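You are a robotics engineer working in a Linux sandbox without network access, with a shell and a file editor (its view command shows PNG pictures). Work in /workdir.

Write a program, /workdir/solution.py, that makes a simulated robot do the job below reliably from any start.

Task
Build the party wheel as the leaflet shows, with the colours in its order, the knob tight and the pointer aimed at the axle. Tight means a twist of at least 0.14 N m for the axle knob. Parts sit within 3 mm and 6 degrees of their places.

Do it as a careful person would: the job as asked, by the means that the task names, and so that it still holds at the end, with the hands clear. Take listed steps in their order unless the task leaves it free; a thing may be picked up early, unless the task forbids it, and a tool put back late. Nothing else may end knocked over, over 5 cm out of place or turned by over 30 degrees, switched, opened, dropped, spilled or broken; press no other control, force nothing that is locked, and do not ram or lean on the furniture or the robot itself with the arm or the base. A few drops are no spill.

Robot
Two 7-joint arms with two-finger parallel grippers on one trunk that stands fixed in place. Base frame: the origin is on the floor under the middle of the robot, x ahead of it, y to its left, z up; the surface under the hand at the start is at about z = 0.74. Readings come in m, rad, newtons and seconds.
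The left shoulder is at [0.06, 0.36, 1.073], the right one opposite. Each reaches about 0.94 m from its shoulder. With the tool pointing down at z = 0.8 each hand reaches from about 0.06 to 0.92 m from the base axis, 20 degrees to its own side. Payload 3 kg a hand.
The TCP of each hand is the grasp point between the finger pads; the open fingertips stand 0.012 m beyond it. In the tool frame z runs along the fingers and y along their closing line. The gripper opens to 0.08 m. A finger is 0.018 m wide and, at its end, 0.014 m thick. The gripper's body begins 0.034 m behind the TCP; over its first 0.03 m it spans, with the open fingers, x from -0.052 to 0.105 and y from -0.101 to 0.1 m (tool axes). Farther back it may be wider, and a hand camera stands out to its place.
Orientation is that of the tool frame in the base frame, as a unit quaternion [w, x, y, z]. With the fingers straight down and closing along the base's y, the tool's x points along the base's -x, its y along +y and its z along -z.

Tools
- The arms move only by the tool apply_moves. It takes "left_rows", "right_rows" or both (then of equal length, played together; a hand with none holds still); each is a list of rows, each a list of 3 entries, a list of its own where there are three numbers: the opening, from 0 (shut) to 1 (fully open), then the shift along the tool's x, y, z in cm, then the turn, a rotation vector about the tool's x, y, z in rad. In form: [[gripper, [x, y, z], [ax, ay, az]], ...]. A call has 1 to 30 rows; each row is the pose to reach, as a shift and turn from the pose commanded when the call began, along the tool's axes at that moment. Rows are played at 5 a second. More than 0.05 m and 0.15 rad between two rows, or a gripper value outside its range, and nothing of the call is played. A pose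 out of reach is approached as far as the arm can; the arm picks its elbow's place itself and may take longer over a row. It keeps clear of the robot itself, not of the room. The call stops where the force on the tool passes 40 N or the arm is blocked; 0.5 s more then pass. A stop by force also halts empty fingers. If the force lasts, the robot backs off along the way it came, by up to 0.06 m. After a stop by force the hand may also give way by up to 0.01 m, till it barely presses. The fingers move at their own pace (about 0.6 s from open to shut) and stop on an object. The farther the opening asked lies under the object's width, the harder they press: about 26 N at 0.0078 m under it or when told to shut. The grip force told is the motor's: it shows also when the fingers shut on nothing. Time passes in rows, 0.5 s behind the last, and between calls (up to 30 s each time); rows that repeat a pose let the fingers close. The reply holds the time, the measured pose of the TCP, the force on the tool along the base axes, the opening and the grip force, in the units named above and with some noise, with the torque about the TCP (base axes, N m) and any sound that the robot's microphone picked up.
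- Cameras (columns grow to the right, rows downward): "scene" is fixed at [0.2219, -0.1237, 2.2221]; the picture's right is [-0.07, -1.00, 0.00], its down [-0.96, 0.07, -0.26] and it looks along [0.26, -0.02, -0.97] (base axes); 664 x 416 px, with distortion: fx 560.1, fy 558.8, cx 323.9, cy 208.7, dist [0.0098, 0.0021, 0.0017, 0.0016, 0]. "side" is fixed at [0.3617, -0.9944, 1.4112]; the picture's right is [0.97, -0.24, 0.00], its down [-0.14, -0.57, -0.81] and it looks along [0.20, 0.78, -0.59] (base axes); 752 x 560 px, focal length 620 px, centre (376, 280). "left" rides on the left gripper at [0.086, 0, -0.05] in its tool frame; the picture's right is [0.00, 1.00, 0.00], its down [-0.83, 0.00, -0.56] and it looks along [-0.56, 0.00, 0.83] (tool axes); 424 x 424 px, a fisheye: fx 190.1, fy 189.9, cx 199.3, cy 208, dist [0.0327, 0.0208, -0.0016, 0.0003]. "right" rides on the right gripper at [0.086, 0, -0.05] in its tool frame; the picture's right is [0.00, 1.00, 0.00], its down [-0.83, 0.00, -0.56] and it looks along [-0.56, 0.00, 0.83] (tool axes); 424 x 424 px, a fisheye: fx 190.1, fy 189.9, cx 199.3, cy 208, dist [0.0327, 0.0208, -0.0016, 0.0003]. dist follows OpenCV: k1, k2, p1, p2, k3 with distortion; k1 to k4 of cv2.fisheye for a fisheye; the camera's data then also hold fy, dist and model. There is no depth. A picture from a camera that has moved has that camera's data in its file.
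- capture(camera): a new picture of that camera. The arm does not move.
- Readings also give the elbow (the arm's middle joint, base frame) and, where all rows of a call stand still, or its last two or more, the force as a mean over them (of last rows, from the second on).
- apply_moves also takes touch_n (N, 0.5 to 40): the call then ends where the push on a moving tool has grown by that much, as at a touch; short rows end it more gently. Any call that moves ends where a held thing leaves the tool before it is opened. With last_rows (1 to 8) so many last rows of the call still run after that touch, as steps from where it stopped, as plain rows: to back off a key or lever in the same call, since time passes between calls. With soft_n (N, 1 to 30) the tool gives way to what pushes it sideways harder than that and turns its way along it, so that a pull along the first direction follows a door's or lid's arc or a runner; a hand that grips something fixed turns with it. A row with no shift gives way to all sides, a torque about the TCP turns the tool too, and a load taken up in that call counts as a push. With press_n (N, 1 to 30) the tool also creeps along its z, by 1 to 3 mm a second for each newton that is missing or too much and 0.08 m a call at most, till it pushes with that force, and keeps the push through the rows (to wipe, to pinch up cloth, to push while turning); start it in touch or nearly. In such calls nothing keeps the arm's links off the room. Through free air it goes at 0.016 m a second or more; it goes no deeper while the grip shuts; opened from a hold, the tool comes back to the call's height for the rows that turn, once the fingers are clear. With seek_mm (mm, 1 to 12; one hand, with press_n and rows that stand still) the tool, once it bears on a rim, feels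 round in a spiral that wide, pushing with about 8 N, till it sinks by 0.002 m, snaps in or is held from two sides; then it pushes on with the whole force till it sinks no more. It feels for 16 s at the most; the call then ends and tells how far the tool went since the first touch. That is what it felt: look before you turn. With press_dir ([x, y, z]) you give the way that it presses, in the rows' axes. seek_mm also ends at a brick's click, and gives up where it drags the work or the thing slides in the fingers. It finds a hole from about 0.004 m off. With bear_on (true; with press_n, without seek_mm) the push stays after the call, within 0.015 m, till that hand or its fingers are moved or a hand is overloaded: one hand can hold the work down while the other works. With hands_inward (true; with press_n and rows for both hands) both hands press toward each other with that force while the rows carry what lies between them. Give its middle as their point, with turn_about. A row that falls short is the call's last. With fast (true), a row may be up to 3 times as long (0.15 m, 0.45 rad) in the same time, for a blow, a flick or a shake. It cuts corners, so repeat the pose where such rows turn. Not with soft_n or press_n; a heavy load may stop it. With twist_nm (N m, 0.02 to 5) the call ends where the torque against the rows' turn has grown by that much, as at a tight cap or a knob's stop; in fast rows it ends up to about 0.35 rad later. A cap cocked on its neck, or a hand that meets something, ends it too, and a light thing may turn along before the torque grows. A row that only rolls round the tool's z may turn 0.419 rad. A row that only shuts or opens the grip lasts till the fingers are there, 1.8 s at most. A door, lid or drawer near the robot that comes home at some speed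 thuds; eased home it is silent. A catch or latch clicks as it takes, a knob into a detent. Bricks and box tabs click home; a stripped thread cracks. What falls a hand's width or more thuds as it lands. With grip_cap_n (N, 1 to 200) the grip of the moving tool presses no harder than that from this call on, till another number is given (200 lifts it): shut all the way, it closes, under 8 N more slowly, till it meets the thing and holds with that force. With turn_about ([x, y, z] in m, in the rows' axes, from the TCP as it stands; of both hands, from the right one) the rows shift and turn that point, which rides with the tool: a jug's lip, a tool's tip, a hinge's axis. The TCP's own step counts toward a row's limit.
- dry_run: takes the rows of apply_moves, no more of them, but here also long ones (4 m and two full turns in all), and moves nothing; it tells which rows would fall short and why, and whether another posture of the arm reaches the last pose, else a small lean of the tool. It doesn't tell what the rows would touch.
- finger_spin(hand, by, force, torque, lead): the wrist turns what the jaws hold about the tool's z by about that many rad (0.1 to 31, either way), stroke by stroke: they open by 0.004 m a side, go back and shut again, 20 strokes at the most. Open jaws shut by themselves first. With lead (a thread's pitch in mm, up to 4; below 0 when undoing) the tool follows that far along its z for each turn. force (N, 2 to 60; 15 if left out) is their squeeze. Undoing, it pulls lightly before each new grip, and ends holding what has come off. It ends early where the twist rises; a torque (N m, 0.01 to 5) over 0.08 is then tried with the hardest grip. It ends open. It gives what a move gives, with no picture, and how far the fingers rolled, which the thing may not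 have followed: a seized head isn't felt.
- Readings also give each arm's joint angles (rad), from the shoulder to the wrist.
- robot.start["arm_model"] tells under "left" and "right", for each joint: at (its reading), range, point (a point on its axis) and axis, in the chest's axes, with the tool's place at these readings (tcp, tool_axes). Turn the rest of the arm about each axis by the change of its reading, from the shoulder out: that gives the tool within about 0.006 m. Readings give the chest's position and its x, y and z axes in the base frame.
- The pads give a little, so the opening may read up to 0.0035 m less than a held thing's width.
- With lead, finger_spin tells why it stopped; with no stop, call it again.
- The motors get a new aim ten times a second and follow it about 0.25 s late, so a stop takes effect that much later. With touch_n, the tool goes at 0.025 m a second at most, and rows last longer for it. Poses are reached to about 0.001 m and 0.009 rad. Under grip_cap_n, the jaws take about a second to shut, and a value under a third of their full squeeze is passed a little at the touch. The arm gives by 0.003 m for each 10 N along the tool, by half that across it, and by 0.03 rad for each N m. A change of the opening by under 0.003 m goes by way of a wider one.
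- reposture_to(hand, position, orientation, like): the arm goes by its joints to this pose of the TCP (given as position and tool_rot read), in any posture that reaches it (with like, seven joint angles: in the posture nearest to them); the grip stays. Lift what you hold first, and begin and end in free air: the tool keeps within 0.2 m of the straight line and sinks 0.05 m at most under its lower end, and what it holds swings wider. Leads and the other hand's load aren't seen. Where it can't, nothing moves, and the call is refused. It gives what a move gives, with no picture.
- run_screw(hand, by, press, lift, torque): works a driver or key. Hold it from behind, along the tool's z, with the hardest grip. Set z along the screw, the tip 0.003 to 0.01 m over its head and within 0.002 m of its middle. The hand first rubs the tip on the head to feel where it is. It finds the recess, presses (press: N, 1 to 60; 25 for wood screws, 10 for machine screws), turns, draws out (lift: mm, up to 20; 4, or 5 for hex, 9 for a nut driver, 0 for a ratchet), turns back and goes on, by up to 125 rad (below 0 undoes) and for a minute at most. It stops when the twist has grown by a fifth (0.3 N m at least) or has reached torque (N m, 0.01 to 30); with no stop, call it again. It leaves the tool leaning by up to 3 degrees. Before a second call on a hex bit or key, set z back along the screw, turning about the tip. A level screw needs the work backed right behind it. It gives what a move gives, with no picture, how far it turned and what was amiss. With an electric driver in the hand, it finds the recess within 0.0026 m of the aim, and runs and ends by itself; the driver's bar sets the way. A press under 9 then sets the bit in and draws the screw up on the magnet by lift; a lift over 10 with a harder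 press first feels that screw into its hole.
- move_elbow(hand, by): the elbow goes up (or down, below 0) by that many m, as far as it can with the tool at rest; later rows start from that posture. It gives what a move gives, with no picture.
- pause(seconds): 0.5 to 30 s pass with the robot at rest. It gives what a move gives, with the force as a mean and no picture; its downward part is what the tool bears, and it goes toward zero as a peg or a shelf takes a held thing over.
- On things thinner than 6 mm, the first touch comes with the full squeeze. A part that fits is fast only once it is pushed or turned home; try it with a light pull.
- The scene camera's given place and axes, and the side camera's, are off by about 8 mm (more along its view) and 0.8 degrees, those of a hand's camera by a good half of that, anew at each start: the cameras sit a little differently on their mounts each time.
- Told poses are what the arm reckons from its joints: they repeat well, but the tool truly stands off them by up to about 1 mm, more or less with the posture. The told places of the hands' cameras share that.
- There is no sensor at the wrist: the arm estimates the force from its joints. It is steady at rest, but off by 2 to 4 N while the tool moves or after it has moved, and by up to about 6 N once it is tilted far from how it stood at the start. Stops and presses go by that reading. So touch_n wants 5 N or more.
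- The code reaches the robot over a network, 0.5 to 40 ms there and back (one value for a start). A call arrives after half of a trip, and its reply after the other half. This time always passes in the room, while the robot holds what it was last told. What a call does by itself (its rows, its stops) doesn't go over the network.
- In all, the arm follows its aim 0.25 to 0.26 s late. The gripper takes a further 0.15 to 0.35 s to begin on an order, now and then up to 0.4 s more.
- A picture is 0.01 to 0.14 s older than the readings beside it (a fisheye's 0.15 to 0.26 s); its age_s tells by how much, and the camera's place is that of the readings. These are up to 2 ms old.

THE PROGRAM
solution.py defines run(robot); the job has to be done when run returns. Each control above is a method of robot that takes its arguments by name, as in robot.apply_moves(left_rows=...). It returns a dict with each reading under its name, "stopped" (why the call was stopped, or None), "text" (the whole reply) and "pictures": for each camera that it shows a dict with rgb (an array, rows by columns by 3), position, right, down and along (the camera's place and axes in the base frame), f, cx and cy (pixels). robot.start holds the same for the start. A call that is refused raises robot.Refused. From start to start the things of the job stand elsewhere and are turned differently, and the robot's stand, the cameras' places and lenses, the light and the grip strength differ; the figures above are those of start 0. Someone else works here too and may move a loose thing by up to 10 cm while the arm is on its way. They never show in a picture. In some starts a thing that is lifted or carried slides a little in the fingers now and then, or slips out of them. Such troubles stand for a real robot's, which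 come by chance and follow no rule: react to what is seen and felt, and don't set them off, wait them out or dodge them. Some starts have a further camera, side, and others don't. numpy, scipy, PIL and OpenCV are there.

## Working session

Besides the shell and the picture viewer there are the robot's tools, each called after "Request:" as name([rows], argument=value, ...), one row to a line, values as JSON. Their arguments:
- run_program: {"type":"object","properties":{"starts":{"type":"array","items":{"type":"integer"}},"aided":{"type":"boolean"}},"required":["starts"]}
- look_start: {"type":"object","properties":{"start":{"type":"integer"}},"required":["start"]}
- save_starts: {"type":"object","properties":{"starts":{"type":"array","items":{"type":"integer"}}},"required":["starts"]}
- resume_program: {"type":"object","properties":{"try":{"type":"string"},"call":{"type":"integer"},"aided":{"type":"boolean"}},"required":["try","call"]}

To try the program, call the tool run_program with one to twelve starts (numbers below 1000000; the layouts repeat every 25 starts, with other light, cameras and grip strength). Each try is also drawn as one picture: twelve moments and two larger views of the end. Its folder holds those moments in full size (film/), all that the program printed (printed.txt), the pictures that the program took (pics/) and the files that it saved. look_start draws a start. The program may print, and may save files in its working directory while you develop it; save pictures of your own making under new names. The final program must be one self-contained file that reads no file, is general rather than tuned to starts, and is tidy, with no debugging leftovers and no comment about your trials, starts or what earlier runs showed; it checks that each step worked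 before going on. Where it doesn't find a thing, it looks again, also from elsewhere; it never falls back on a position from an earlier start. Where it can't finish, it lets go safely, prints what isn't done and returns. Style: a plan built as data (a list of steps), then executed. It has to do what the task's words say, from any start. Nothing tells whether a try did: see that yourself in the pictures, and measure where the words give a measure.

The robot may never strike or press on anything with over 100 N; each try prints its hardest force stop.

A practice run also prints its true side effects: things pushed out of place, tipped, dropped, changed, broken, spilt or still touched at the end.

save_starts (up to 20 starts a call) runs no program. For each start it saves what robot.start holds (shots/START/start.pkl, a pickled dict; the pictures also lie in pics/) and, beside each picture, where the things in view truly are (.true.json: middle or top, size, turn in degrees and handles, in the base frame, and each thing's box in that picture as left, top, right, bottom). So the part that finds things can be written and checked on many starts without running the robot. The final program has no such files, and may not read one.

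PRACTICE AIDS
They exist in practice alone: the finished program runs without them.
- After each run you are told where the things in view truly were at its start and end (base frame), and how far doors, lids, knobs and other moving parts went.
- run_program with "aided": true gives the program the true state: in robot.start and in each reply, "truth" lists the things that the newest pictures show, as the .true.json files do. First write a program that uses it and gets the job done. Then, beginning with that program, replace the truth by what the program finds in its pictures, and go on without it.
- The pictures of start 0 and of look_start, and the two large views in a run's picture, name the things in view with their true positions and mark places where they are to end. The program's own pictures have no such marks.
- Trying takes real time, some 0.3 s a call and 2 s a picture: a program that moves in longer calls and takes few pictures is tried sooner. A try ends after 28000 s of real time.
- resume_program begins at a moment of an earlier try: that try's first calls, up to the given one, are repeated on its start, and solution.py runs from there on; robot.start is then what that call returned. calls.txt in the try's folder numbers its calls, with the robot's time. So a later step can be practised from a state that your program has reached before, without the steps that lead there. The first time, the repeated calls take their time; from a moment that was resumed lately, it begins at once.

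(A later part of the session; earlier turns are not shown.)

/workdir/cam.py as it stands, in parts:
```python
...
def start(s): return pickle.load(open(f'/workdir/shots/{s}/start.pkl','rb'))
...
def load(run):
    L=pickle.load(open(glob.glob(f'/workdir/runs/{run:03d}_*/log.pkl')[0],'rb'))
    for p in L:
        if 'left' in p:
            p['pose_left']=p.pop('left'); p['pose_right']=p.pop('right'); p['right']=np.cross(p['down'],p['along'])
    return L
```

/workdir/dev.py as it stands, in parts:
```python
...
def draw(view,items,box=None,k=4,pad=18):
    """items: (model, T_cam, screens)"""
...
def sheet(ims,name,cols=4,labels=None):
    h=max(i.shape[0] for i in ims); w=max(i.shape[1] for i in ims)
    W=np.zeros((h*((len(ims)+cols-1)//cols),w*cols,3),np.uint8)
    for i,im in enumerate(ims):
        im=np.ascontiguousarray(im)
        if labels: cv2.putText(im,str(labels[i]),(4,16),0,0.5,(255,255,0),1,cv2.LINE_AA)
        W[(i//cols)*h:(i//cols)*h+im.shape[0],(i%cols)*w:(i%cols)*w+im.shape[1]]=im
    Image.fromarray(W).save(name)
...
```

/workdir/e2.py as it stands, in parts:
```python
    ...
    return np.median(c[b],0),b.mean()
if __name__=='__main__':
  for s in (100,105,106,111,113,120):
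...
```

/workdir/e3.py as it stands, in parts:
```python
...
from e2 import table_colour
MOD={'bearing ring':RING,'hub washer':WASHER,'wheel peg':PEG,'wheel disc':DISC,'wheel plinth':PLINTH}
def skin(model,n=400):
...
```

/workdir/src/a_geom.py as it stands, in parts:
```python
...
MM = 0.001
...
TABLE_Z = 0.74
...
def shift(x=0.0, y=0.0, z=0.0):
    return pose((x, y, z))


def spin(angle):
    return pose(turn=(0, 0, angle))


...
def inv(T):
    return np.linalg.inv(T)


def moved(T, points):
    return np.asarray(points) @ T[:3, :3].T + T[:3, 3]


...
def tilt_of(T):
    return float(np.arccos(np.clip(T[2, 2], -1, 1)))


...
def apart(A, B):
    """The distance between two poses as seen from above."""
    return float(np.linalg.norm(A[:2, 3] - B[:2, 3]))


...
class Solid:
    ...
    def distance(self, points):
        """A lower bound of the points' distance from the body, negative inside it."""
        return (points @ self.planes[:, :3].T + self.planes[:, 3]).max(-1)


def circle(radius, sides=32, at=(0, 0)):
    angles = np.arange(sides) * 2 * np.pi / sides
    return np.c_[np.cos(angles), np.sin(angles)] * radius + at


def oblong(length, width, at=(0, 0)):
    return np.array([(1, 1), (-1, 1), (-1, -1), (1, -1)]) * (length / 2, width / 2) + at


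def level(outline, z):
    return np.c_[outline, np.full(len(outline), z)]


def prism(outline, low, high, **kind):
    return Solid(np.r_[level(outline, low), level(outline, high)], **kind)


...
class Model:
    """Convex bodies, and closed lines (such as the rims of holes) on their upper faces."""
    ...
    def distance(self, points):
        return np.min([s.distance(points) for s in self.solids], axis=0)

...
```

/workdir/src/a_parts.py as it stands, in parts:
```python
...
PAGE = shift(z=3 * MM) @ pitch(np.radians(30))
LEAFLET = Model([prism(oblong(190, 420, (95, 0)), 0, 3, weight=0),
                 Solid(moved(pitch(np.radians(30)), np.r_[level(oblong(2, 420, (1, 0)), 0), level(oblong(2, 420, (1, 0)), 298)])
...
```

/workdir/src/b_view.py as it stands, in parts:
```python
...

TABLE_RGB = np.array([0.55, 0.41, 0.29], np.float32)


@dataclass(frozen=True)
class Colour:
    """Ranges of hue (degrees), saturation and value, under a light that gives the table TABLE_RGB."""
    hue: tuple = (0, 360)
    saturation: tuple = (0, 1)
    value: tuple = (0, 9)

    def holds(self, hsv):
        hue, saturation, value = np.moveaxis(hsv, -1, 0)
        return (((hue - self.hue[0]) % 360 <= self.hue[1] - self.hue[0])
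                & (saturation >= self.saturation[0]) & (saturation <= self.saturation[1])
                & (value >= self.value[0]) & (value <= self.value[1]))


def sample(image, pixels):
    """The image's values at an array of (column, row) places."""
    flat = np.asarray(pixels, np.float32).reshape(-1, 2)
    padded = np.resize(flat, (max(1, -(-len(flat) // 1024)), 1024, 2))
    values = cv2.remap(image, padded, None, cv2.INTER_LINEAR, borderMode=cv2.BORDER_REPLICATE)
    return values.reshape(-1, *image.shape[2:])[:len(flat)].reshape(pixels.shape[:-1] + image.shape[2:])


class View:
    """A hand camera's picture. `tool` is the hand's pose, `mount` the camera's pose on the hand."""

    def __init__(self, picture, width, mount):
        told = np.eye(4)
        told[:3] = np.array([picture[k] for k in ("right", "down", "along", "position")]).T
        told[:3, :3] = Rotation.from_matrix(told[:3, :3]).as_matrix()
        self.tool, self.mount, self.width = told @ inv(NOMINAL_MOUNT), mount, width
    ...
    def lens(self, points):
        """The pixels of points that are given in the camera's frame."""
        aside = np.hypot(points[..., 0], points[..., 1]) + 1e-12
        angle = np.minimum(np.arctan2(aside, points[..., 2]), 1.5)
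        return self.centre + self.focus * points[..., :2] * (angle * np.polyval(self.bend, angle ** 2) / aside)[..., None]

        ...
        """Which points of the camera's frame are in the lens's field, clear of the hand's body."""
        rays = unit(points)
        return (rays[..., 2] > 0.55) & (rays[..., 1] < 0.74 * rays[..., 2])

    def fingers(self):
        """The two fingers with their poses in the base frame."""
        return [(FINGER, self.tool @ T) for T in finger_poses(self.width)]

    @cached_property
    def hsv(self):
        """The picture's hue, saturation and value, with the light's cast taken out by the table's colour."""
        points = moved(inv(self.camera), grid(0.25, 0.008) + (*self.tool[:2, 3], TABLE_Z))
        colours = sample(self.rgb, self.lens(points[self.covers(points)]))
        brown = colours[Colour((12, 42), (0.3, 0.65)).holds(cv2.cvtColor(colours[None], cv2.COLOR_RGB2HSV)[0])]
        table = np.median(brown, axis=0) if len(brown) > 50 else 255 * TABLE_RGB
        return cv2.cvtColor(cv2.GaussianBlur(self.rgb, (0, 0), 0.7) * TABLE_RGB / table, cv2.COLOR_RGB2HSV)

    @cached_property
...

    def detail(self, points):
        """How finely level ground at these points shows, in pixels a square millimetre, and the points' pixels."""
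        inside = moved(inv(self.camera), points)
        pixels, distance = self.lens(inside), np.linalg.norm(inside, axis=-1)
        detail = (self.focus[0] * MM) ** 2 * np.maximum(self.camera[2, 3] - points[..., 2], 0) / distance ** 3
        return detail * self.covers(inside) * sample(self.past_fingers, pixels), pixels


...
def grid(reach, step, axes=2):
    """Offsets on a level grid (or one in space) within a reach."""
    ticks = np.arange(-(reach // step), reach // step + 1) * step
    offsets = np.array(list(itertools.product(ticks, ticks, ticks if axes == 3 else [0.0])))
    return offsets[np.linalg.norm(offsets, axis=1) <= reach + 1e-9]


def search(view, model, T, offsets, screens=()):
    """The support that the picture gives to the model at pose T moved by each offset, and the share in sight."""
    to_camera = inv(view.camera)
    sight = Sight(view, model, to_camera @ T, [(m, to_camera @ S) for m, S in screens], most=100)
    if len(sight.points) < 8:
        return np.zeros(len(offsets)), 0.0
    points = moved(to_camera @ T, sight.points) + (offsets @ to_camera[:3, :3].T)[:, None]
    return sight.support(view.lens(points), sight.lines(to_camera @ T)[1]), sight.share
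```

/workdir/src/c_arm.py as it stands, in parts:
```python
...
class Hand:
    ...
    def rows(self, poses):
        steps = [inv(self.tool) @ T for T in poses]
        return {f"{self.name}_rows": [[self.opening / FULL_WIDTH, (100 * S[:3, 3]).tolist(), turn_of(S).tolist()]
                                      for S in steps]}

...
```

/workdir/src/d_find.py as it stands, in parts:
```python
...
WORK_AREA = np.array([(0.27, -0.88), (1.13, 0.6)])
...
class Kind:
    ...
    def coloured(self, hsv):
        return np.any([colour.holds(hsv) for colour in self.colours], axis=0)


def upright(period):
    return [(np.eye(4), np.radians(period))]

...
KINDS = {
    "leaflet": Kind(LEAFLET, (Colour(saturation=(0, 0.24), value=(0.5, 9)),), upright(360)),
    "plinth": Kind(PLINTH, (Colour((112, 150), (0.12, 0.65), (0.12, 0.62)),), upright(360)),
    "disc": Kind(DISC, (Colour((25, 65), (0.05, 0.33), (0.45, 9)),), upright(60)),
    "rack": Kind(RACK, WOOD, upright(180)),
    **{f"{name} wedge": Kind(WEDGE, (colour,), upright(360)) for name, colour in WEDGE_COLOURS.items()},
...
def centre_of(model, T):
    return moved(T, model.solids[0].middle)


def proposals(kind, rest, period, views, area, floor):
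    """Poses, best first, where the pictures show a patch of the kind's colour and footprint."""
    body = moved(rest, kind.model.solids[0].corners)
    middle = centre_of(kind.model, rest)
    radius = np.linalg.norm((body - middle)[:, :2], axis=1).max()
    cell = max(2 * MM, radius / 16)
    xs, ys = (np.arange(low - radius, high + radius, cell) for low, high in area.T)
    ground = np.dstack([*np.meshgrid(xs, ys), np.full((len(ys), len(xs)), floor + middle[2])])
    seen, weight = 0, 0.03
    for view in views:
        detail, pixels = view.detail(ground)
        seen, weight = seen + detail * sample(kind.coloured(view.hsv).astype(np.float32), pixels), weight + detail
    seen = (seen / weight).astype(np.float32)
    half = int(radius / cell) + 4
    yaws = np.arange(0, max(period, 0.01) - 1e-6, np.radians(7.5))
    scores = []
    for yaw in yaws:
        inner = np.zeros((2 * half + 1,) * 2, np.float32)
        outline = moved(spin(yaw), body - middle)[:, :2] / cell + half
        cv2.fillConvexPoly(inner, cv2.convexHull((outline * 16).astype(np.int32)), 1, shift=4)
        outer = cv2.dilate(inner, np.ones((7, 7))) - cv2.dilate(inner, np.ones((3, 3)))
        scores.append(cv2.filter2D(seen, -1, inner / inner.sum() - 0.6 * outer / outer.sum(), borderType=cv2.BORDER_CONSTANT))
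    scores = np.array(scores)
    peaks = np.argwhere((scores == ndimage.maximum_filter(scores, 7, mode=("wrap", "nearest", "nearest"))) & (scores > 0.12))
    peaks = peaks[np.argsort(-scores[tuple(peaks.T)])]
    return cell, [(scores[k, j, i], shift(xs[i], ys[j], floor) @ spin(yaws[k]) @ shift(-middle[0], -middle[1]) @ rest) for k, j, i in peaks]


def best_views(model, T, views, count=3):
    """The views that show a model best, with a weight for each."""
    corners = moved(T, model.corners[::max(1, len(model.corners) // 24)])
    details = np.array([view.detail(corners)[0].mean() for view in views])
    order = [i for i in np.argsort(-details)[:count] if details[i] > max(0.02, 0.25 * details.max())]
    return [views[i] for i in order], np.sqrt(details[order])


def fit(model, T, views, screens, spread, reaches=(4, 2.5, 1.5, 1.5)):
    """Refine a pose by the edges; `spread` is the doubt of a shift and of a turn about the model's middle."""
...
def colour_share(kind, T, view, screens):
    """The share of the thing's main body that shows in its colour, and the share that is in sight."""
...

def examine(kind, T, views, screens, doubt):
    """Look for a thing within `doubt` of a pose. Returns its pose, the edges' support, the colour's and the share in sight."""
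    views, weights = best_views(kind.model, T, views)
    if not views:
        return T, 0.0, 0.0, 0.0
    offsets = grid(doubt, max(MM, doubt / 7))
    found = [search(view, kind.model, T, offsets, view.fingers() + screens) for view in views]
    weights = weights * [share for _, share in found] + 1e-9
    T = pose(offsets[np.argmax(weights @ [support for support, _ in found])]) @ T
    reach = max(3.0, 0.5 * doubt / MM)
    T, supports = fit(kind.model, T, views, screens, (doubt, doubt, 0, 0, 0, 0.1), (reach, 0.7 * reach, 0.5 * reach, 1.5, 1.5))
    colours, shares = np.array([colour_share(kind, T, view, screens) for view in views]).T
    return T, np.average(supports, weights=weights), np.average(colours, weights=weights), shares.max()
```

```bash
cd /workdir; sed -n '/^def run/,$p' runs/012_start10/solution.py; sed -n '1,12p' runs/012_start10/printed.txt | cut -c1-220; sed -n '/^def run/,$p' runs/011_start10/solution.py | head -0; python - <<'E'
import pickle
st=pickle.load(open('/workdir/shots/0/start.pkl','rb')); print(st['arm_model']['right']['range'])
E
```

```text
def run(robot):
    L,R=hands(robot)
    ax=(0.5113,-0.1502)
    h=R; h.opening=0.05
    K=shift(.6776,-.0248,.74); G=shift(z=.019)@DOWN
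    h.move(shift(z=.1)@h.tool); h.move(shift(z=.08)@K@G)
    h.move(shift(z=.02)@K@G); h.move(K@G,stride=.01); h.grip(0); say(h,'knob gripped')
    h.move(shift(z=.11)@K@G)
    goal=shift(*ax,.74+.072)
    h.move(shift(z=.04)@goal@G); h.move(shift(z=.013)@goal@G)
    h.move(shift(z=-.002)@goal@G,stride=.003,touch_n=6); say(h,'down'); print(h.reading('joint angles'))
    def roll(by,opening,sink=0,first=0,**o):
        n=int(np.ceil(abs(by)/.41))
        rows=[[opening/.08,[0,0,0],[0,0,0]]]*first+[[opening/.08,[0,0,100*sink*(k+1)/n],[0,0,by*(k+1)/n]] for k in range(n)]
        return h.call('apply_moves',**{h.name+'_rows':rows},**o)
    j=h.reading('joint angles')[6]
    roll(2.4-j,0,sink=.0004); say(h,'first'); print(h.reading('joint angles'))
    for k in range(7):
        roll(-4.712,.042,first=2); say(h,'back'); print(h.reading('joint angles'))
        h.opening=0; h.call('apply_moves',right_rows=[[0,[0,0,0],[0,0,0]]]); 
        r=roll(4.712,0,sink=.00075,twist_nm=.15); say(h,'stroke'); print(h.reading('joint angles')); tr(shot(h,'stroke'),'plinth')
    for k in range(3):
        r=h.call('finger_spin',hand=h.name,by=9,lead=1.0,torque=0.22); say(h,'spin'); print(np.degrees(yaw_of(h.tool@DOWN))); h.opening=h.width; tr(shot(h,'spun'),'knob','plinth','disc')
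        if r['stopped'] or r['fingers rolled']<8.9: break
    h.grip(0.05); h.move(shift(z=.06)@h.tool); h.call('pause',seconds=.5); tr(shot(h,'left'),'knob','plinth')
    print([t for t in TIMES if t[1]>3])
knob gripped t 109.2 p [ 0.677  -0.0248  0.7585] F [-0.5  2.4  0.2] M [-0.19 -0.1   0.18] w 0.029 g 30.2 []
down t 113.9 p [ 0.5118 -0.15    0.8391] F [ 0.1 -0.1 -0.4] M [0.02 0.19 0.23] w 0.029 g 29.8 ['stopped in row 4 (right hand): the force on the tool passed its limit at 40 N (the readings are from after the stop); the co
[ 0.415  0.279  0.017  2.403 -0.017  0.463  0.452]
first t 115.8 p [ 0.511  -0.1508  0.8377] F [ 0.1 -0.6 -0.5] M [ 0.06 -0.09  0.15] w 0.029 g 30.4 []
[ 1.117  0.36  -0.635  2.384  0.452  0.511  2.054]
back t 119.5 p [ 0.5114 -0.1498  0.8385] F [ 1.1  1.1 -0.1] M [-0.1  0.1  0. ] w 0.0418 g 0.2 []
[ 0.243  0.284  0.18   2.403 -0.124  0.461 -2.246]
stroke t 124.1 p [ 0.5108 -0.151   0.8377] F [ 0.1 -2.5  0.8] M [-0.21  0.01  0.11] w 0.0287 g 30.0 []
[ 1.182  0.377 -0.693  2.384  0.492  0.515  2.042]
   truth wheel plinth [0.482, -0.143, 0.78] 165.0 0 [0.74, 0.821]
back t 128.3 p [ 0.5117 -0.1502  0.8375] F [-0.3  1.5 -0.7] M [ 0.05 -0.09  0.2 ] w 0.0418 g 0.1 []
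[ 0.321  0.286  0.105  2.4   -0.07   0.466 -2.276]
[[-2.86234, 2.86234], [-1.72788, 1.72788], [-2.86234, 2.86234], [0.10472, 3.03687], [-2.86234, 2.86234], [-0.57596, 3.12414], [-3.64774, 2.07694]]
```

```bash
cd /workdir; python - <<'E'
s=open('src/b_view.py').read()
i=s.index('    @cached_property\n    def past_fingers'); j=s.index('    def detail(')
s=s[:i]+'''    def mask(self, bodies):
        """An image that is 0 where one of these bodies shows and 1 elsewhere."""
        mask = np.ones(self.rgb.shape[:2], np.float32)
        for model, T in bodies:
            for solid in model.solids:
                corners = moved(inv(self.camera) @ T, solid.corners)
                if (corners[:, 2] > 0).any():
                    cv2.fillConvexPoly(mask, cv2.convexHull(self.lens(corners).astype(np.int32)), 0)
        return cv2.erode(mask, np.ones((3, 3)))

    @cached_property
    def past_fingers(self):
        return self.mask(self.fingers())

'''+s[j:]
open('src/b_view.py','w').write(s)
s=open('src/a_parts.py').read()
s=s.replace("LEAFLET = Model([prism(oblong(190, 420, (95, 0)), 0, 3, weight=0),","LEAFLET = Model([prism(oblong(40, 420, (20, 0)), 0, 3, weight=0), prism(oblong(190, 420, (95, 0)), 0, 3, weight=0),")
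open('src/a_parts.py','w').write(s)
s=open('src/d_find.py').read()
i=s.index('def proposals'); j=s.index('def best_views')
s=s[:i]+'''def radius_of(model, T):
    """How far a model's main body spreads, seen from above."""
    return np.linalg.norm((moved(T, model.solids[0].corners) - centre_of(model, T))[:, :2], axis=1).max()


def proposals(kind, rest, period, views, masks, area, floor):
    """Poses, best first, at which the pictures show a patch of the kind's colour and footprint."""
    middle, radius = centre_of(kind.model, rest), radius_of(kind.model, rest)
    body = moved(rest, kind.model.solids[0].corners) - middle
    cell = max(2 * MM, radius / 20)
    xs, ys = (np.arange(low - radius, high + radius, cell) for low, high in area.T)
    ground = np.dstack([*np.meshgrid(xs, ys), np.full((len(ys), len(xs)), floor + middle[2])])
    seen, weight = 0, 0.03
    for view, mask in zip(views, masks):
        detail, pixels = view.detail(ground)
        detail = detail * sample(mask, pixels)
        seen, weight = seen + detail * sample(kind.coloured(view.hsv).astype(np.float32), pixels), weight + detail
    seen = (seen / weight).astype(np.float32)
    half = int(radius / cell) + 4
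    yaws = np.arange(0, max(period, 0.01) - 1e-6, np.radians(7.5))
    scores = []
    for yaw in yaws:
        inner = np.zeros((2 * half + 1,) * 2, np.float32)
        outline = moved(spin(yaw), body)[:, :2] / cell + half
        cv2.fillConvexPoly(inner, cv2.convexHull((outline * 16).astype(np.int32)), 1, shift=4)
        outer = cv2.dilate(inner, np.ones((7, 7))) - cv2.dilate(inner, np.ones((3, 3)))
        scores.append(cv2.filter2D(seen, -1, inner / inner.sum() - 0.9 * outer / outer.sum()))
    scores = np.array(scores)
    highest = ndimage.maximum_filter(scores, 7, mode=("wrap", "nearest", "nearest"))
    peaks = np.argwhere((scores == highest) & (scores > max(0.08, 0.25 * scores.max())))
    return [shift(xs[i], ys[j], floor) @ spin(yaws[k]) @ shift(-middle[0], -middle[1]) @ rest
            for k, j, i in peaks[np.argsort(-scores[tuple(peaks.T)])]]


'''+s[j:]
i=s.index('def examine')
s=s[:i]+'''@dataclass
class Finding:
    """A pose, how well edges and colour bear it out (0 to 1), and how well the place was in sight."""
    pose: np.ndarray
    score: float = 0.0
    sight: float = 0.0


def examine(kind, T, views, screens, doubt):
    """Look for a thing within `doubt` of a pose, on the same level."""
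    views, weights = best_views(kind.model, T, views)
    if not views:
        return Finding(T)
    swing = 0 if kind.is_round(T) else min(0.5, 1.5 * doubt / radius_of(kind.model, T))
    middle, offsets = pose(centre_of(kind.model, T)), grid(doubt, max(MM, doubt / 7))
    tried = []
    for yaw in np.linspace(-swing, swing, 1 if not swing else 9 if doubt > 5 * MM else 3):
        turned = middle @ spin(yaw) @ inv(middle) @ T
        found = [search(view, kind.model, turned, offsets, view.fingers() + screens) for view in views]
        support = sum(w * share * s for w, (s, share) in zip(weights, found))
        tried.append((support.max(), pose(offsets[support.argmax()]) @ turned))
    T = max(tried, key=lambda t: t[0])[1]
    reach = max(3.0, 0.3 * doubt / MM)
    T, supports = fit(kind.model, T, views, screens, (doubt, doubt, 0, 0, 0, swing), (reach, 0.7 * reach, 1.5, 1.5))
    colours, shares = np.array([colour_share(kind, T, view, screens) for view in views]).T
    sight = weights * shares + 1e-9
    score = np.average(supports, weights=sight) * min(1.0, np.average(colours, weights=sight) / 0.4)
    return Finding(T, score * min(1.0, 2 * shares.max()), sight.max())
'''
s=s.replace('''for colour in self.colours], axis=0)
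''','''for colour in self.colours], axis=0)

    def is_round(self, T):
        return self.rests[0][1] == 0 and tilt_of(T) < 0.5
''')
open('src/d_find.py','w').write(s)
E
cat > src/e_world.py <<'E'


# ---------------------------------------------------------------- what is where

FOUND = 0.2


@dataclass(eq=False)
class Thing:
    """A loose thing has a pose of its own. A fitted one has its `base`, and its pose is told in that one's frame."""
    name: str
    kind: Kind
    place: np.ndarray = None
    base: "Thing" = None
    lost: bool = True

    @property
    def pose(self):
        return self.place if self.base is None else self.base.pose @ self.place

    @pose.setter
    def pose(self, T):
        self.place = T if self.base is None else inv(self.base.pose) @ T

    @property
    def model(self):
        return self.kind.model


class World:
    """All things on the table, as last seen."""

    def __init__(self):
        self.things = [Thing(name, kind) for name, kind in KINDS.items() for _ in range(6 if name == "peg" else 1)]

    def __getitem__(self, name):
        return next(thing for thing in self.things if thing.name == name)

    def bodies(self, near=None, but=(), reach=0.2):
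        return [(thing.model, thing.pose) for thing in self.things if not thing.lost and thing not in but
                and (near is None or apart(near, thing.pose) < reach + thing.model.solids[0].radius)]

    def is_free(self, model, T):
        """Whether no known thing stands in this place."""
        points = np.array([centre_of(model, T)] * 2)
        points[1, 2] = moved(T, model.corners)[:, 2].min() + 2 * MM
        return all(m.distance(moved(inv(S), points)).min() > 1.5 * MM for m, S in self.bodies(T))

    def find(self, wanted, views, area=WORK_AREA):
        """Search the views for lost things: the large ones first, and the surest findings first."""
        for large in (True, False):
            group = [thing for thing in wanted if thing.lost and (thing.model.solids[0].radius > 0.08) == large]
            masks = [view.mask(self.bodies()) for view in views] if group else []
            findings = []
            for kind in dict.fromkeys(thing.kind for thing in group):
                count = sum(thing.kind is kind for thing in group)
                for rest, period in kind.rests:
                    doubt = max(9 * MM, radius_of(kind.model, rest) / 7)
                    poses = proposals(kind, rest, period, views, masks, area, TABLE_Z)
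                    for T in itertools.islice((T for T in poses if self.is_free(kind.model, T)), count + 6):
                        findings.append((kind, examine(kind, T, views, self.bodies(T), doubt)))
            for kind, finding in sorted(findings, key=lambda f: -f[1].score):
                thing = next((thing for thing in group if thing.lost and thing.kind is kind), None)
                if thing and finding.score > FOUND and self.is_free(kind.model, finding.pose):
                    thing.place, thing.base, thing.lost = finding.pose, None, False
                    thing.finding = finding
            self.findings = findings
E
cat > e5.py <<'E'
from dev import *
import sys
NAME={'plinth':'wheel plinth','disc':'wheel disc','ring':'bearing ring','washer':'hub washer','peg':'wheel peg'}
def truths(V):
    T={}
    for v in V:
        for t in v.truth: T[(t['name'],tuple(t['centre']))]=t
    return list(T.values())
def one(s):
    V=[v for v in views(s) if v.tag=='survey']; TR=truths(V); rows=[]; t0=time.time()
    W=World(); W.find([t for t in W.things if t.name!='post'],V)
    if not W['stand'].lost:
        f=examine(KINDS['post'],W['stand'].pose@shift(z=.005),V,W.bodies(W['stand'].pose),.003); p=W['post']; p.place=f.pose; p.finding=f; p.lost=False
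    for t in W.things:
        if t.lost: rows.append((s,t.name,999,0,0,None,np.zeros((150,150,3),np.uint8))); continue
        tr=[x for x in TR if x['name']==NAME.get(t.name,t.name)]; m=t.model
        err=min(np.linalg.norm(moved(t.pose,(m.corners.min(0)+m.corners.max(0))/2)[:2]-x['centre'][:2]) for x in tr)*1e3 if tr else 0
        v=best_views(m,t.pose,V)[0]
        im=draw(v[0],[(m,inv(v[0].camera)@t.pose,())],k=150,pad=10) if v else np.zeros((150,150,3),np.uint8)
        nxt=max([f.score for k,f in W.findings if k is t.kind and W.is_free(m,f.pose)],default=0)
        rows.append((s,t.name,err,t.finding.score,nxt,t.pose,im))
    print(s,round(time.time()-t0),end='; ',flush=True)
    return rows
if __name__=='__main__':
    from multiprocessing import Pool
    cv2.setNumThreads(1)
    S=[int(a) for a in sys.argv[1:]] or range(100,125)
    R=sum(Pool(2).map(one,S,1),[]); pickle.dump(R,open('found.pkl','wb')); print()
    for name in KINDS:
        r=[x for x in R if x[1]==name]
        print(f'{name:13s} err',np.round(np.median([x[2] for x in r]),1),[(x[0],int(x[2])) for x in r if x[2]>3],'low',[(x[0],round(float(x[3]),2)) for x in sorted(r,key=lambda x:x[3])[:3]],'med',np.median([x[3] for x in r]).round(2),'next',np.round(max(x[4] for x in r),2))
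E
export OMP_NUM_THREADS=1 OPENBLAS_NUM_THREADS=1; time python e5.py
```

```text
101 35; 100 36; 102 29; 103 30; 104 30; 105 30; 106 33; 107 32; 109 30; 108 31; 110 32; 111 33; 112 34; 113 35; 115 33; 114 35; 116 32; 117 32; 118 34; 119 33; 120 31; 121 31; 123 34; 122 36; 124 35; 
leaflet       err 0.0 [] low [(121, 0.37), (112, 0.43), (118, 0.44)] med 0.83 next 0
plinth        err 0.6 [] low [(105, 0.57), (122, 0.59), (102, 0.6)] med 0.63 next 0
disc          err 0.8 [] low [(109, 0.46), (120, 0.46), (122, 0.48)] med 0.54 next 0
rack          err 0.0 [] low [(104, 0.47), (122, 0.47), (109, 0.51)] med 0.57 next 0
red wedge     err 0.8 [] low [(124, 0.53), (111, 0.55), (122, 0.56)] med 0.62 next 0
orange wedge  err 1.0 [(122, 7)] low [(122, 0.28), (121, 0.42), (120, 0.55)] med 0.59 next 0.12
yellow wedge  err 0.6 [] low [(105, 0.57), (122, 0.57), (121, 0.59)] med 0.64 next 0
green wedge   err 0.7 [] low [(108, 0.54), (124, 0.57), (122, 0.58)] med 0.64 next 0
blue wedge    err 0.8 [(121, 4)] low [(121, 0.34), (105, 0.58), (119, 0.59)] med 0.64 next 0
purple wedge  err 0.8 [(118, 6)] low [(118, 0.29), (104, 0.48), (122, 0.53)] med 0.62 next 0
stand         err 0.0 [(102, 999), (104, 999)] low [(102, 0.0), (104, 0.0), (111, 0.29)] med 0.4 next 0.18
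pointer       err 0.0 [(105, 999)] low [(105, 0.0), (111, 0.24), (122, 0.53)] med 0.62 next 0.38
knob          err 0.0 [] low [(105, 0.61), (108, 0.63), (121, 0.64)] med 0.71 next 0.25
washer        err 0.8 [] low [(100, 0.43), (116, 0.49), (105, 0.49)] med 0.6 next 0.26
ring          err 0.9 [] low [(122, 0.48), (124, 0.54), (118, 0.54)] med 0.6 next 0.09
post          err 0.0 [(102, 999), (104, 999)] low [(102, 0.0), (104, 0.0), (111, 0.14)] med 0.29 next 0
peg           err 0.9 [(100, 999)] low [(100, 0.0), (118, 0.28), (113, 0.28)] med 0.44 next 0.24
real	7m11.609s
user	12m35.929s
sys	0m22.371s
```

```bash
cd /workdir; cat > e6.py <<'E'
from dev import *
from e5 import truths
R=pickle.load(open('found.pkl','rb')); ims=[];lab=[]
def show(s,name,T,pad=14):
    V=[v for v in views(s) if v.tag=='survey']; k=KINDS[name]
    for v,w in zip(*best_views(k.model,T,V)):
        im=draw(v,[(k.model,inv(v.camera)@T,())],k=200,pad=pad); ims.append(im); lab.append(f'{s} {name[:6]} {w:.2f}')
    v=best_views(k.model,T,V)[0][0]; v.rgb=v.rgb*(0.3+0.7*k.coloured(v.hsv)[...,None]); ims.append(draw(v,[(k.model,inv(v.camera)@T,())],k=200,pad=pad)); lab.append('')
    while len(ims)%4: ims.append(np.zeros((200,200,3),np.uint8)); lab.append('')
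for s,name in ((122,'orange wedge'),(121,'blue wedge'),(118,'purple wedge'),(111,'pointer'),(121,'leaflet'),(112,'leaflet'),(118,'leaflet'),(111,'post')):
    show(s,name,[x for x in R if x[0]==s and x[1]==name][0][5])
def back(s,u,v_,z):
    from scipy.optimize import least_squares
    v=[v for v in views(s) if v.cam=='right'][1]; uv=np.array([423-u/.9,339-v_/.9])
    return least_squares(lambda p:v.pixels(np.array([p[0],p[1],z]))-uv,[.8,0]).x
show(102,'stand',shift(*back(102,965-764,167,.755),.74))
show(104,'stand',shift(*back(104,1765-1528,122,.755),.74))
show(105,'pointer',shift(*back(105,304,398-306,.75),.74))
t=[t for t in truths(views(100)) if t['tilt']>20][0]; print(t)
show(100,'peg',shift(*t['centre'][:2],.74)@spin(np.radians(-90))@KINDS['peg'].rests[1][0])
sheet(ims,'v/a.png',8,lab)
E
python e6.py
```

```text
{'name': 'wheel peg', 'centre': [0.777, 0.122, 0.746], 'size': [0.012, 0.012, 0.033], 'yaw': 20.0, 'tilt': 90, 'foot_top_z': [0.738, 0.753]}
```

View /workdir/v/a.png

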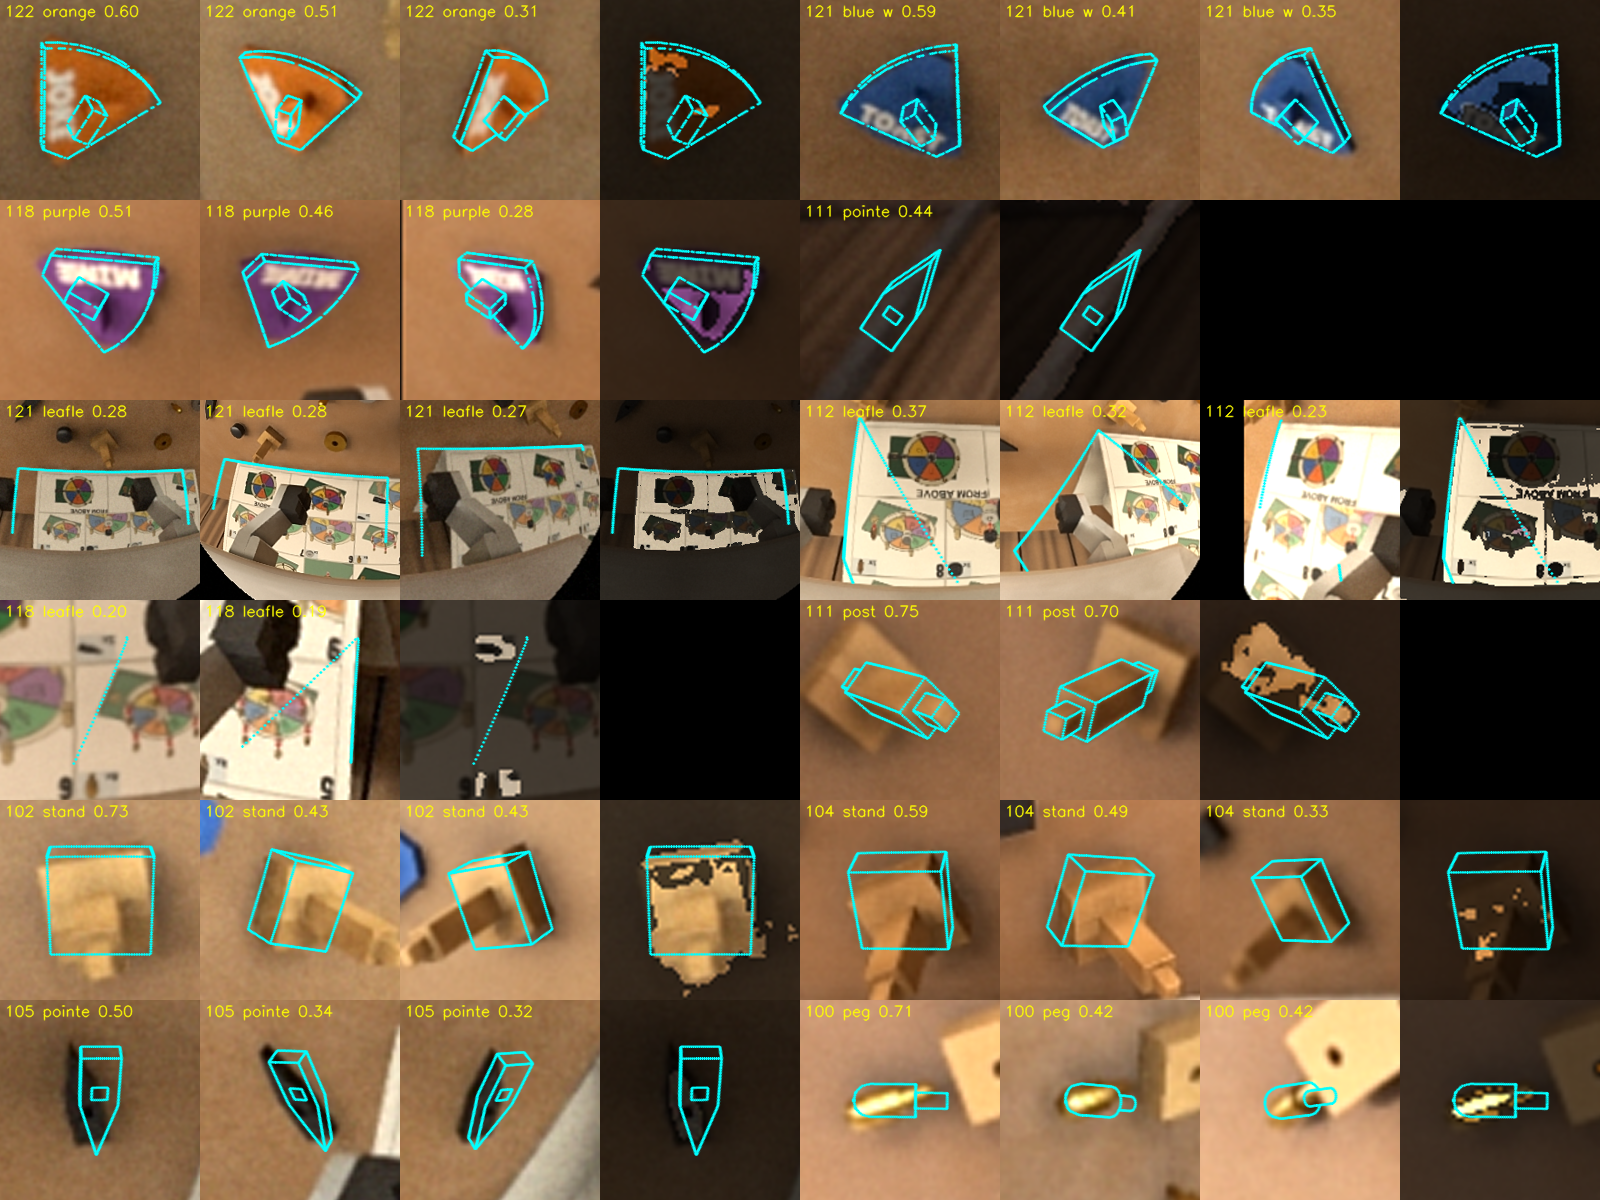

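```bash
cd /workdir; python - <<'E'
s=open('src/b_view.py').read()
s=s.replace('''        return cv2.cvtColor(cv2.GaussianBlur(self.rgb, (0, 0), 0.7) * TABLE_RGB / table, cv2.COLOR_RGB2HSV)
''','''        rgb = cv2.GaussianBlur(self.rgb, (0, 0), 0.7) * TABLE_RGB / table
        bare = TABLE_COLOUR.holds(cv2.cvtColor(rgb, cv2.COLOR_RGB2HSV)).astype(np.float32)[..., None]
        sums = cv2.blur(cv2.blur(np.dstack([rgb * bare, bare]), (45, 45)), (45, 45))
        local = (sums[..., :3] + 0.1 * TABLE_RGB) / (sums[..., 3:] + 0.1)
        return cv2.cvtColor(rgb * TABLE_RGB / local, cv2.COLOR_RGB2HSV)
''')
s=s.replace('''def sample(image''','''TABLE_COLOUR = Colour((21, 31), (0.33, 0.6), (0.33, 0.85))


def sample(image''')
s=s.replace("with the light's cast taken out by the table's colour","with the light's cast and shade taken out by the table's colour")
s=s.replace("most=100)","most=80)")
open('src/b_view.py','w').write(s)
E
cat > e3.py <<'E'
from dev import *
R=pickle.load(open('found.pkl','rb'))
BAD={(122,'orange wedge'),(121,'blue wedge'),(118,'purple wedge'),(111,'pointer'),(121,'leaflet'),(112,'leaflet'),(118,'leaflet')}
D={}
for s in range(100,125):
    V=[v for v in views(s) if v.tag=='survey']
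    for x in R:
        if x[0]!=s or x[5] is None or (s,x[1]) in BAD: continue
        k=KINDS[x[1]]; body=k.model.solids[0]; T=x[5]
        picks=np.random.default_rng(0).integers(len(body.corners),size=(3,200)); P=moved(T,body.middle+.9*(body.corners[picks].mean(0)-body.middle))
        for v in best_views(k.model,T,V)[0]:
            d,uv=v.detail(P); uv=uv[d>0].round().astype(int).clip(0,423)
            if len(uv)>50: D.setdefault(x[1]+(' lying' if tilt_of(T)>1 else ''),[]).append(v.hsv[uv[:,1],uv[:,0]])
            if x[1]=='stand':
                d,uv=v.detail(moved(T,level(circle(50,100),0)*MM)); uv=uv[d>0].round().astype(int).clip(0,423); D.setdefault('table',[]).append(v.hsv[uv[:,1],uv[:,0]])
for k,L in D.items():
    A=np.concatenate(L); h0=np.degrees(np.angle(np.exp(1j*np.radians(A[:,0])).mean()))
    f=lambda A: np.c_[(A[:,0]-h0+180)%360-180+h0,A[:,1:]]
    M=np.array([np.median(f(a),0) for a in L]); A=f(A)
    print(f'{k:14s}',len(L),'pix 10/50/90',*[np.percentile(A[:,i],[10,50,90]).round(2) for i in range(3)],' medians 1/99',*[np.percentile(M[:,i],[1,99]).round(2) for i in range(3)])
E
python e3.py
```

```text
leaflet        66 pix 10/50/90 [31.02 34.89 45.12] [0.12 0.15 0.26] [0.58 0.79 0.89]  medians 1/99 [31.23 49.75] [0.1  0.19] [0.64 0.87]
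plinth         65 pix 10/50/90 [105.79 128.41 135.78] [0.24 0.39 0.47] [0.25 0.33 0.42]  medians 1/99 [101.71 138.88] [0.17 0.46] [0.25 0.49]
disc           64 pix 10/50/90 [34.65 38.1  42.39] [0.16 0.21 0.29] [0.53 0.74 0.88]  medians 1/99 [33.89 50.55] [0.13 0.29] [0.61 0.9 ]
rack           70 pix 10/50/90 [30.72 32.29 33.59] [0.53 0.55 0.6 ] [0.55 0.72 0.78]  medians 1/99 [30.87 34.22] [0.52 0.61] [0.62 0.77]
red wedge      70 pix 10/50/90 [ 3.12  5.98 14.79] [0.25 0.56 0.74] [0.55 0.69 0.84]  medians 1/99 [ 3.88 17.68] [0.34 0.71] [0.61 0.8 ]
orange wedge   65 pix 10/50/90 [22.21 23.93 26.6 ] [0.31 0.66 0.86] [0.62 0.77 0.87]  medians 1/99 [21.88 28.61] [0.48 0.8 ] [0.69 0.86]
yellow wedge   66 pix 10/50/90 [42.07 44.35 46.32] [0.63 0.75 0.84] [0.6  0.76 0.84]  medians 1/99 [41.6  47.97] [0.51 0.83] [0.64 0.82]
green wedge    71 pix 10/50/90 [102.27 125.68 134.55] [0.21 0.41 0.58] [0.43 0.55 0.69]  medians 1/99 [107.76 132.93] [0.26 0.51] [0.49 0.65]
blue wedge     67 pix 10/50/90 [-141.78 -139.27 -130.57] [0.12 0.41 0.64] [0.45 0.57 0.71]  medians 1/99 [-142.52 -133.63] [0.23 0.6 ] [0.51 0.64]
purple wedge   60 pix 10/50/90 [-78.39 -67.11 -24.64] [0.11 0.31 0.51] [0.39 0.52 0.75]  medians 1/99 [-78.37 -40.3 ] [0.2  0.45] [0.45 0.62]
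stand          66 pix 10/50/90 [29.44 31.57 33.22] [0.52 0.57 0.65] [0.37 0.59 0.69]  medians 1/99 [29.56 33.95] [0.53 0.62] [0.43 0.68]
table          66 pix 10/50/90 [26.94 27.75 29.3 ] [0.46 0.48 0.51] [0.51 0.56 0.59]  medians 1/99 [27.09 30.15] [0.46 0.51] [0.48 0.59]
pointer        68 pix 10/50/90 [15.07 23.81 29.  ] [0.13 0.21 0.45] [0.11 0.17 0.23]  medians 1/99 [17.71 32.1 ] [0.14 0.44] [0.12 0.29]
knob           72 pix 10/50/90 [13.62 24.27 33.12] [0.07 0.12 0.21] [0.16 0.21 0.36]  medians 1/99 [ 8.89 34.75] [0.06 0.2 ] [0.15 0.34]
washer         72 pix 10/50/90 [24.97 28.33 33.12] [0.09 0.19 0.31] [0.28 0.45 0.66]  medians 1/99 [25.02 36.14] [0.06 0.26] [0.33 0.85]
ring           73 pix 10/50/90 [30.78 33.93 37.44] [0.71 0.83 0.92] [0.25 0.37 0.54]  medians 1/99 [29.99 52.5 ] [0.25 0.92] [0.29 0.89]
post           51 pix 10/50/90 [28.91 30.9  32.37] [0.56 0.6  0.69] [0.38 0.59 0.68]  medians 1/99 [28.41 33.05] [0.54 0.77] [0.31 0.72]
peg            383 pix 10/50/90 [31.75 36.09 40.74] [0.49 0.68 0.89] [0.38 0.53 0.78]  medians 1/99 [32.22 40.44] [0.53 0.88] [0.39 0.7 ]
peg lying      5 pix 10/50/90 [31.12 33.7  44.19] [0.48 0.78 0.88] [0.39 0.44 0.85]  medians 1/99 [32.41 41.83] [0.52 0.84] [0.4  0.75]
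```

```bash
cd /workdir; sed -i 's/TABLE_RGB = np.array(\[0.55, 0.41, 0.29\]/TABLE_RGB = np.array([0.55, 0.435, 0.335]/; s/TABLE_COLOUR = Colour((21, 31), (0.33, 0.6), (0.33, 0.85))/TABLE_COLOUR = Colour((20, 32), (0.25, 0.52), (0.33, 0.85))/' src/b_view.py; python e3.py
```

```text
leaflet        66 pix 10/50/90 [29.19 36.18 58.91] [0.03 0.1  0.31] [0.56 0.77 0.87]  medians 1/99 [28.36 97.78] [0.02 0.35] [0.61 0.85]
plinth         65 pix 10/50/90 [113.59 133.39 141.05] [0.23 0.4  0.48] [0.24 0.34 0.43]  medians 1/99 [110.8  141.84] [0.18 0.47] [0.23 0.49]
disc           64 pix 10/50/90 [33.52 38.96 47.41] [0.1  0.19 0.31] [0.52 0.72 0.88]  medians 1/99 [31.34 54.55] [0.09 0.33] [0.6 0.9]
rack           70 pix 10/50/90 [30.37 33.3  35.06] [0.47 0.52 0.64] [0.5  0.71 0.77]  medians 1/99 [29.16 35.65] [0.46 0.66] [0.47 0.77]
red wedge      70 pix 10/50/90 [ 0.59  3.33 10.68] [0.19 0.52 0.73] [0.52 0.69 0.82]  medians 1/99 [-0.08 19.22] [0.26 0.71] [0.55 0.78]
orange wedge   65 pix 10/50/90 [21.46 23.71 26.46] [0.24 0.63 0.85] [0.59 0.76 0.86]  medians 1/99 [21.38 29.63] [0.43 0.8 ] [0.56 0.84]
yellow wedge   66 pix 10/50/90 [42.52 46.35 48.43] [0.58 0.73 0.84] [0.58 0.75 0.82]  medians 1/99 [40.67 51.96] [0.45 0.83] [0.61 0.82]
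green wedge    71 pix 10/50/90 [119.55 135.17 140.93] [0.2  0.42 0.6 ] [0.43 0.57 0.71]  medians 1/99 [115.95 141.54] [0.27 0.53] [0.48 0.66]
blue wedge     67 pix 10/50/90 [-140.94 -138.96 -135.21] [0.19 0.47 0.67] [0.47 0.64 0.78]  medians 1/99 [-141.   -136.32] [0.31 0.62] [0.46 0.7 ]
purple wedge   60 pix 10/50/90 [-91.21 -85.18 -67.52] [0.12 0.35 0.53] [0.4  0.58 0.79]  medians 1/99 [-90.6  -56.64] [0.21 0.48] [0.37 0.68]
stand          66 pix 10/50/90 [29.85 32.42 34.54] [0.46 0.54 0.66] [0.35 0.57 0.69]  medians 1/99 [29.05 34.5 ] [0.47 0.67] [0.36 0.69]
table          66 pix 10/50/90 [26.9  28.05 29.68] [0.39 0.42 0.56] [0.49 0.56 0.58]  medians 1/99 [26.46 29.79] [0.39 0.58] [0.35 0.59]
pointer        68 pix 10/50/90 [-28.76  20.47  28.33] [0.05 0.17 0.43] [0.1  0.17 0.23]  medians 1/99 [-29.98  29.32] [0.05 0.47] [0.11 0.29]
knob           72 pix 10/50/90 [-132.32  -24.36   27.07] [0.02 0.05 0.23] [0.16 0.21 0.37]  medians 1/99 [-138.32   29.35] [0.01 0.29] [0.11 0.35]
washer         72 pix 10/50/90 [-82.95  23.87  30.91] [0.02 0.11 0.28] [0.28 0.45 0.66]  medians 1/99 [-144.88   34.54] [0.02 0.33] [0.3  0.89]
ring           73 pix 10/50/90 [30.27 35.06 38.73] [0.68 0.81 0.93] [0.24 0.36 0.55]  medians 1/99 [28.88 61.51] [0.2  0.93] [0.24 0.89]
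post           51 pix 10/50/90 [29.35 31.67 33.56] [0.51 0.58 0.69] [0.36 0.57 0.68]  medians 1/99 [28.58 34.06] [0.48 0.75] [0.31 0.7 ]
peg            383 pix 10/50/90 [32.42 37.1  42.84] [0.44 0.66 0.89] [0.37 0.51 0.76]  medians 1/99 [31.98 42.57] [0.48 0.88] [0.36 0.7 ]
peg lying      5 pix 10/50/90 [30.82 34.28 43.12] [0.54 0.78 0.89] [0.36 0.43 0.77]  medians 1/99 [31.33 38.88] [0.6  0.85] [0.37 0.61]
```

```bash
cd /workdir; grep -n "TABLE_" src/b_view.py; python - <<'E'
from dev import *
ims=[];lab=[]
for s in (104,105,111,118,121,122):
    v=[v for v in views(s) if v.cam=='right'][1]
    h=v.hsv.copy(); rgb=np.clip(cv2.cvtColor(h,cv2.COLOR_HSV2RGB)*255,0,255).astype(np.uint8)
    ims+=[rgb[:330],(TABLE_COLOUR.holds(h)[...,None]*rgb).astype(np.uint8)[:330]]; lab+=[s,'']
sheet(ims,'v/a.png',4,lab)
E
```

```text
8:TABLE_RGB = np.array([0.55, 0.435, 0.335], np.float32)
13:    """Ranges of hue (degrees), saturation and value, under a light that gives the table TABLE_RGB."""
25:TABLE_COLOUR = Colour((20, 32), (0.25, 0.52), (0.33, 0.85))
79:        points = moved(inv(self.camera), grid(0.25, 0.008) + (*self.tool[:2, 3], TABLE_Z))
82:        table = np.median(brown, axis=0) if len(brown) > 50 else 255 * TABLE_RGB
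83:        rgb = cv2.GaussianBlur(self.rgb, (0, 0), 0.7) * TABLE_RGB / table
84:        bare = TABLE_COLOUR.holds(cv2.cvtColor(rgb, cv2.COLOR_RGB2HSV)).astype(np.float32)[..., None]
86:        local = (sums[..., :3] + 0.1 * TABLE_RGB) / (sums[..., 3:] + 0.1)
87:        return cv2.cvtColor(rgb * TABLE_RGB / local, cv2.COLOR_RGB2HSV)
```

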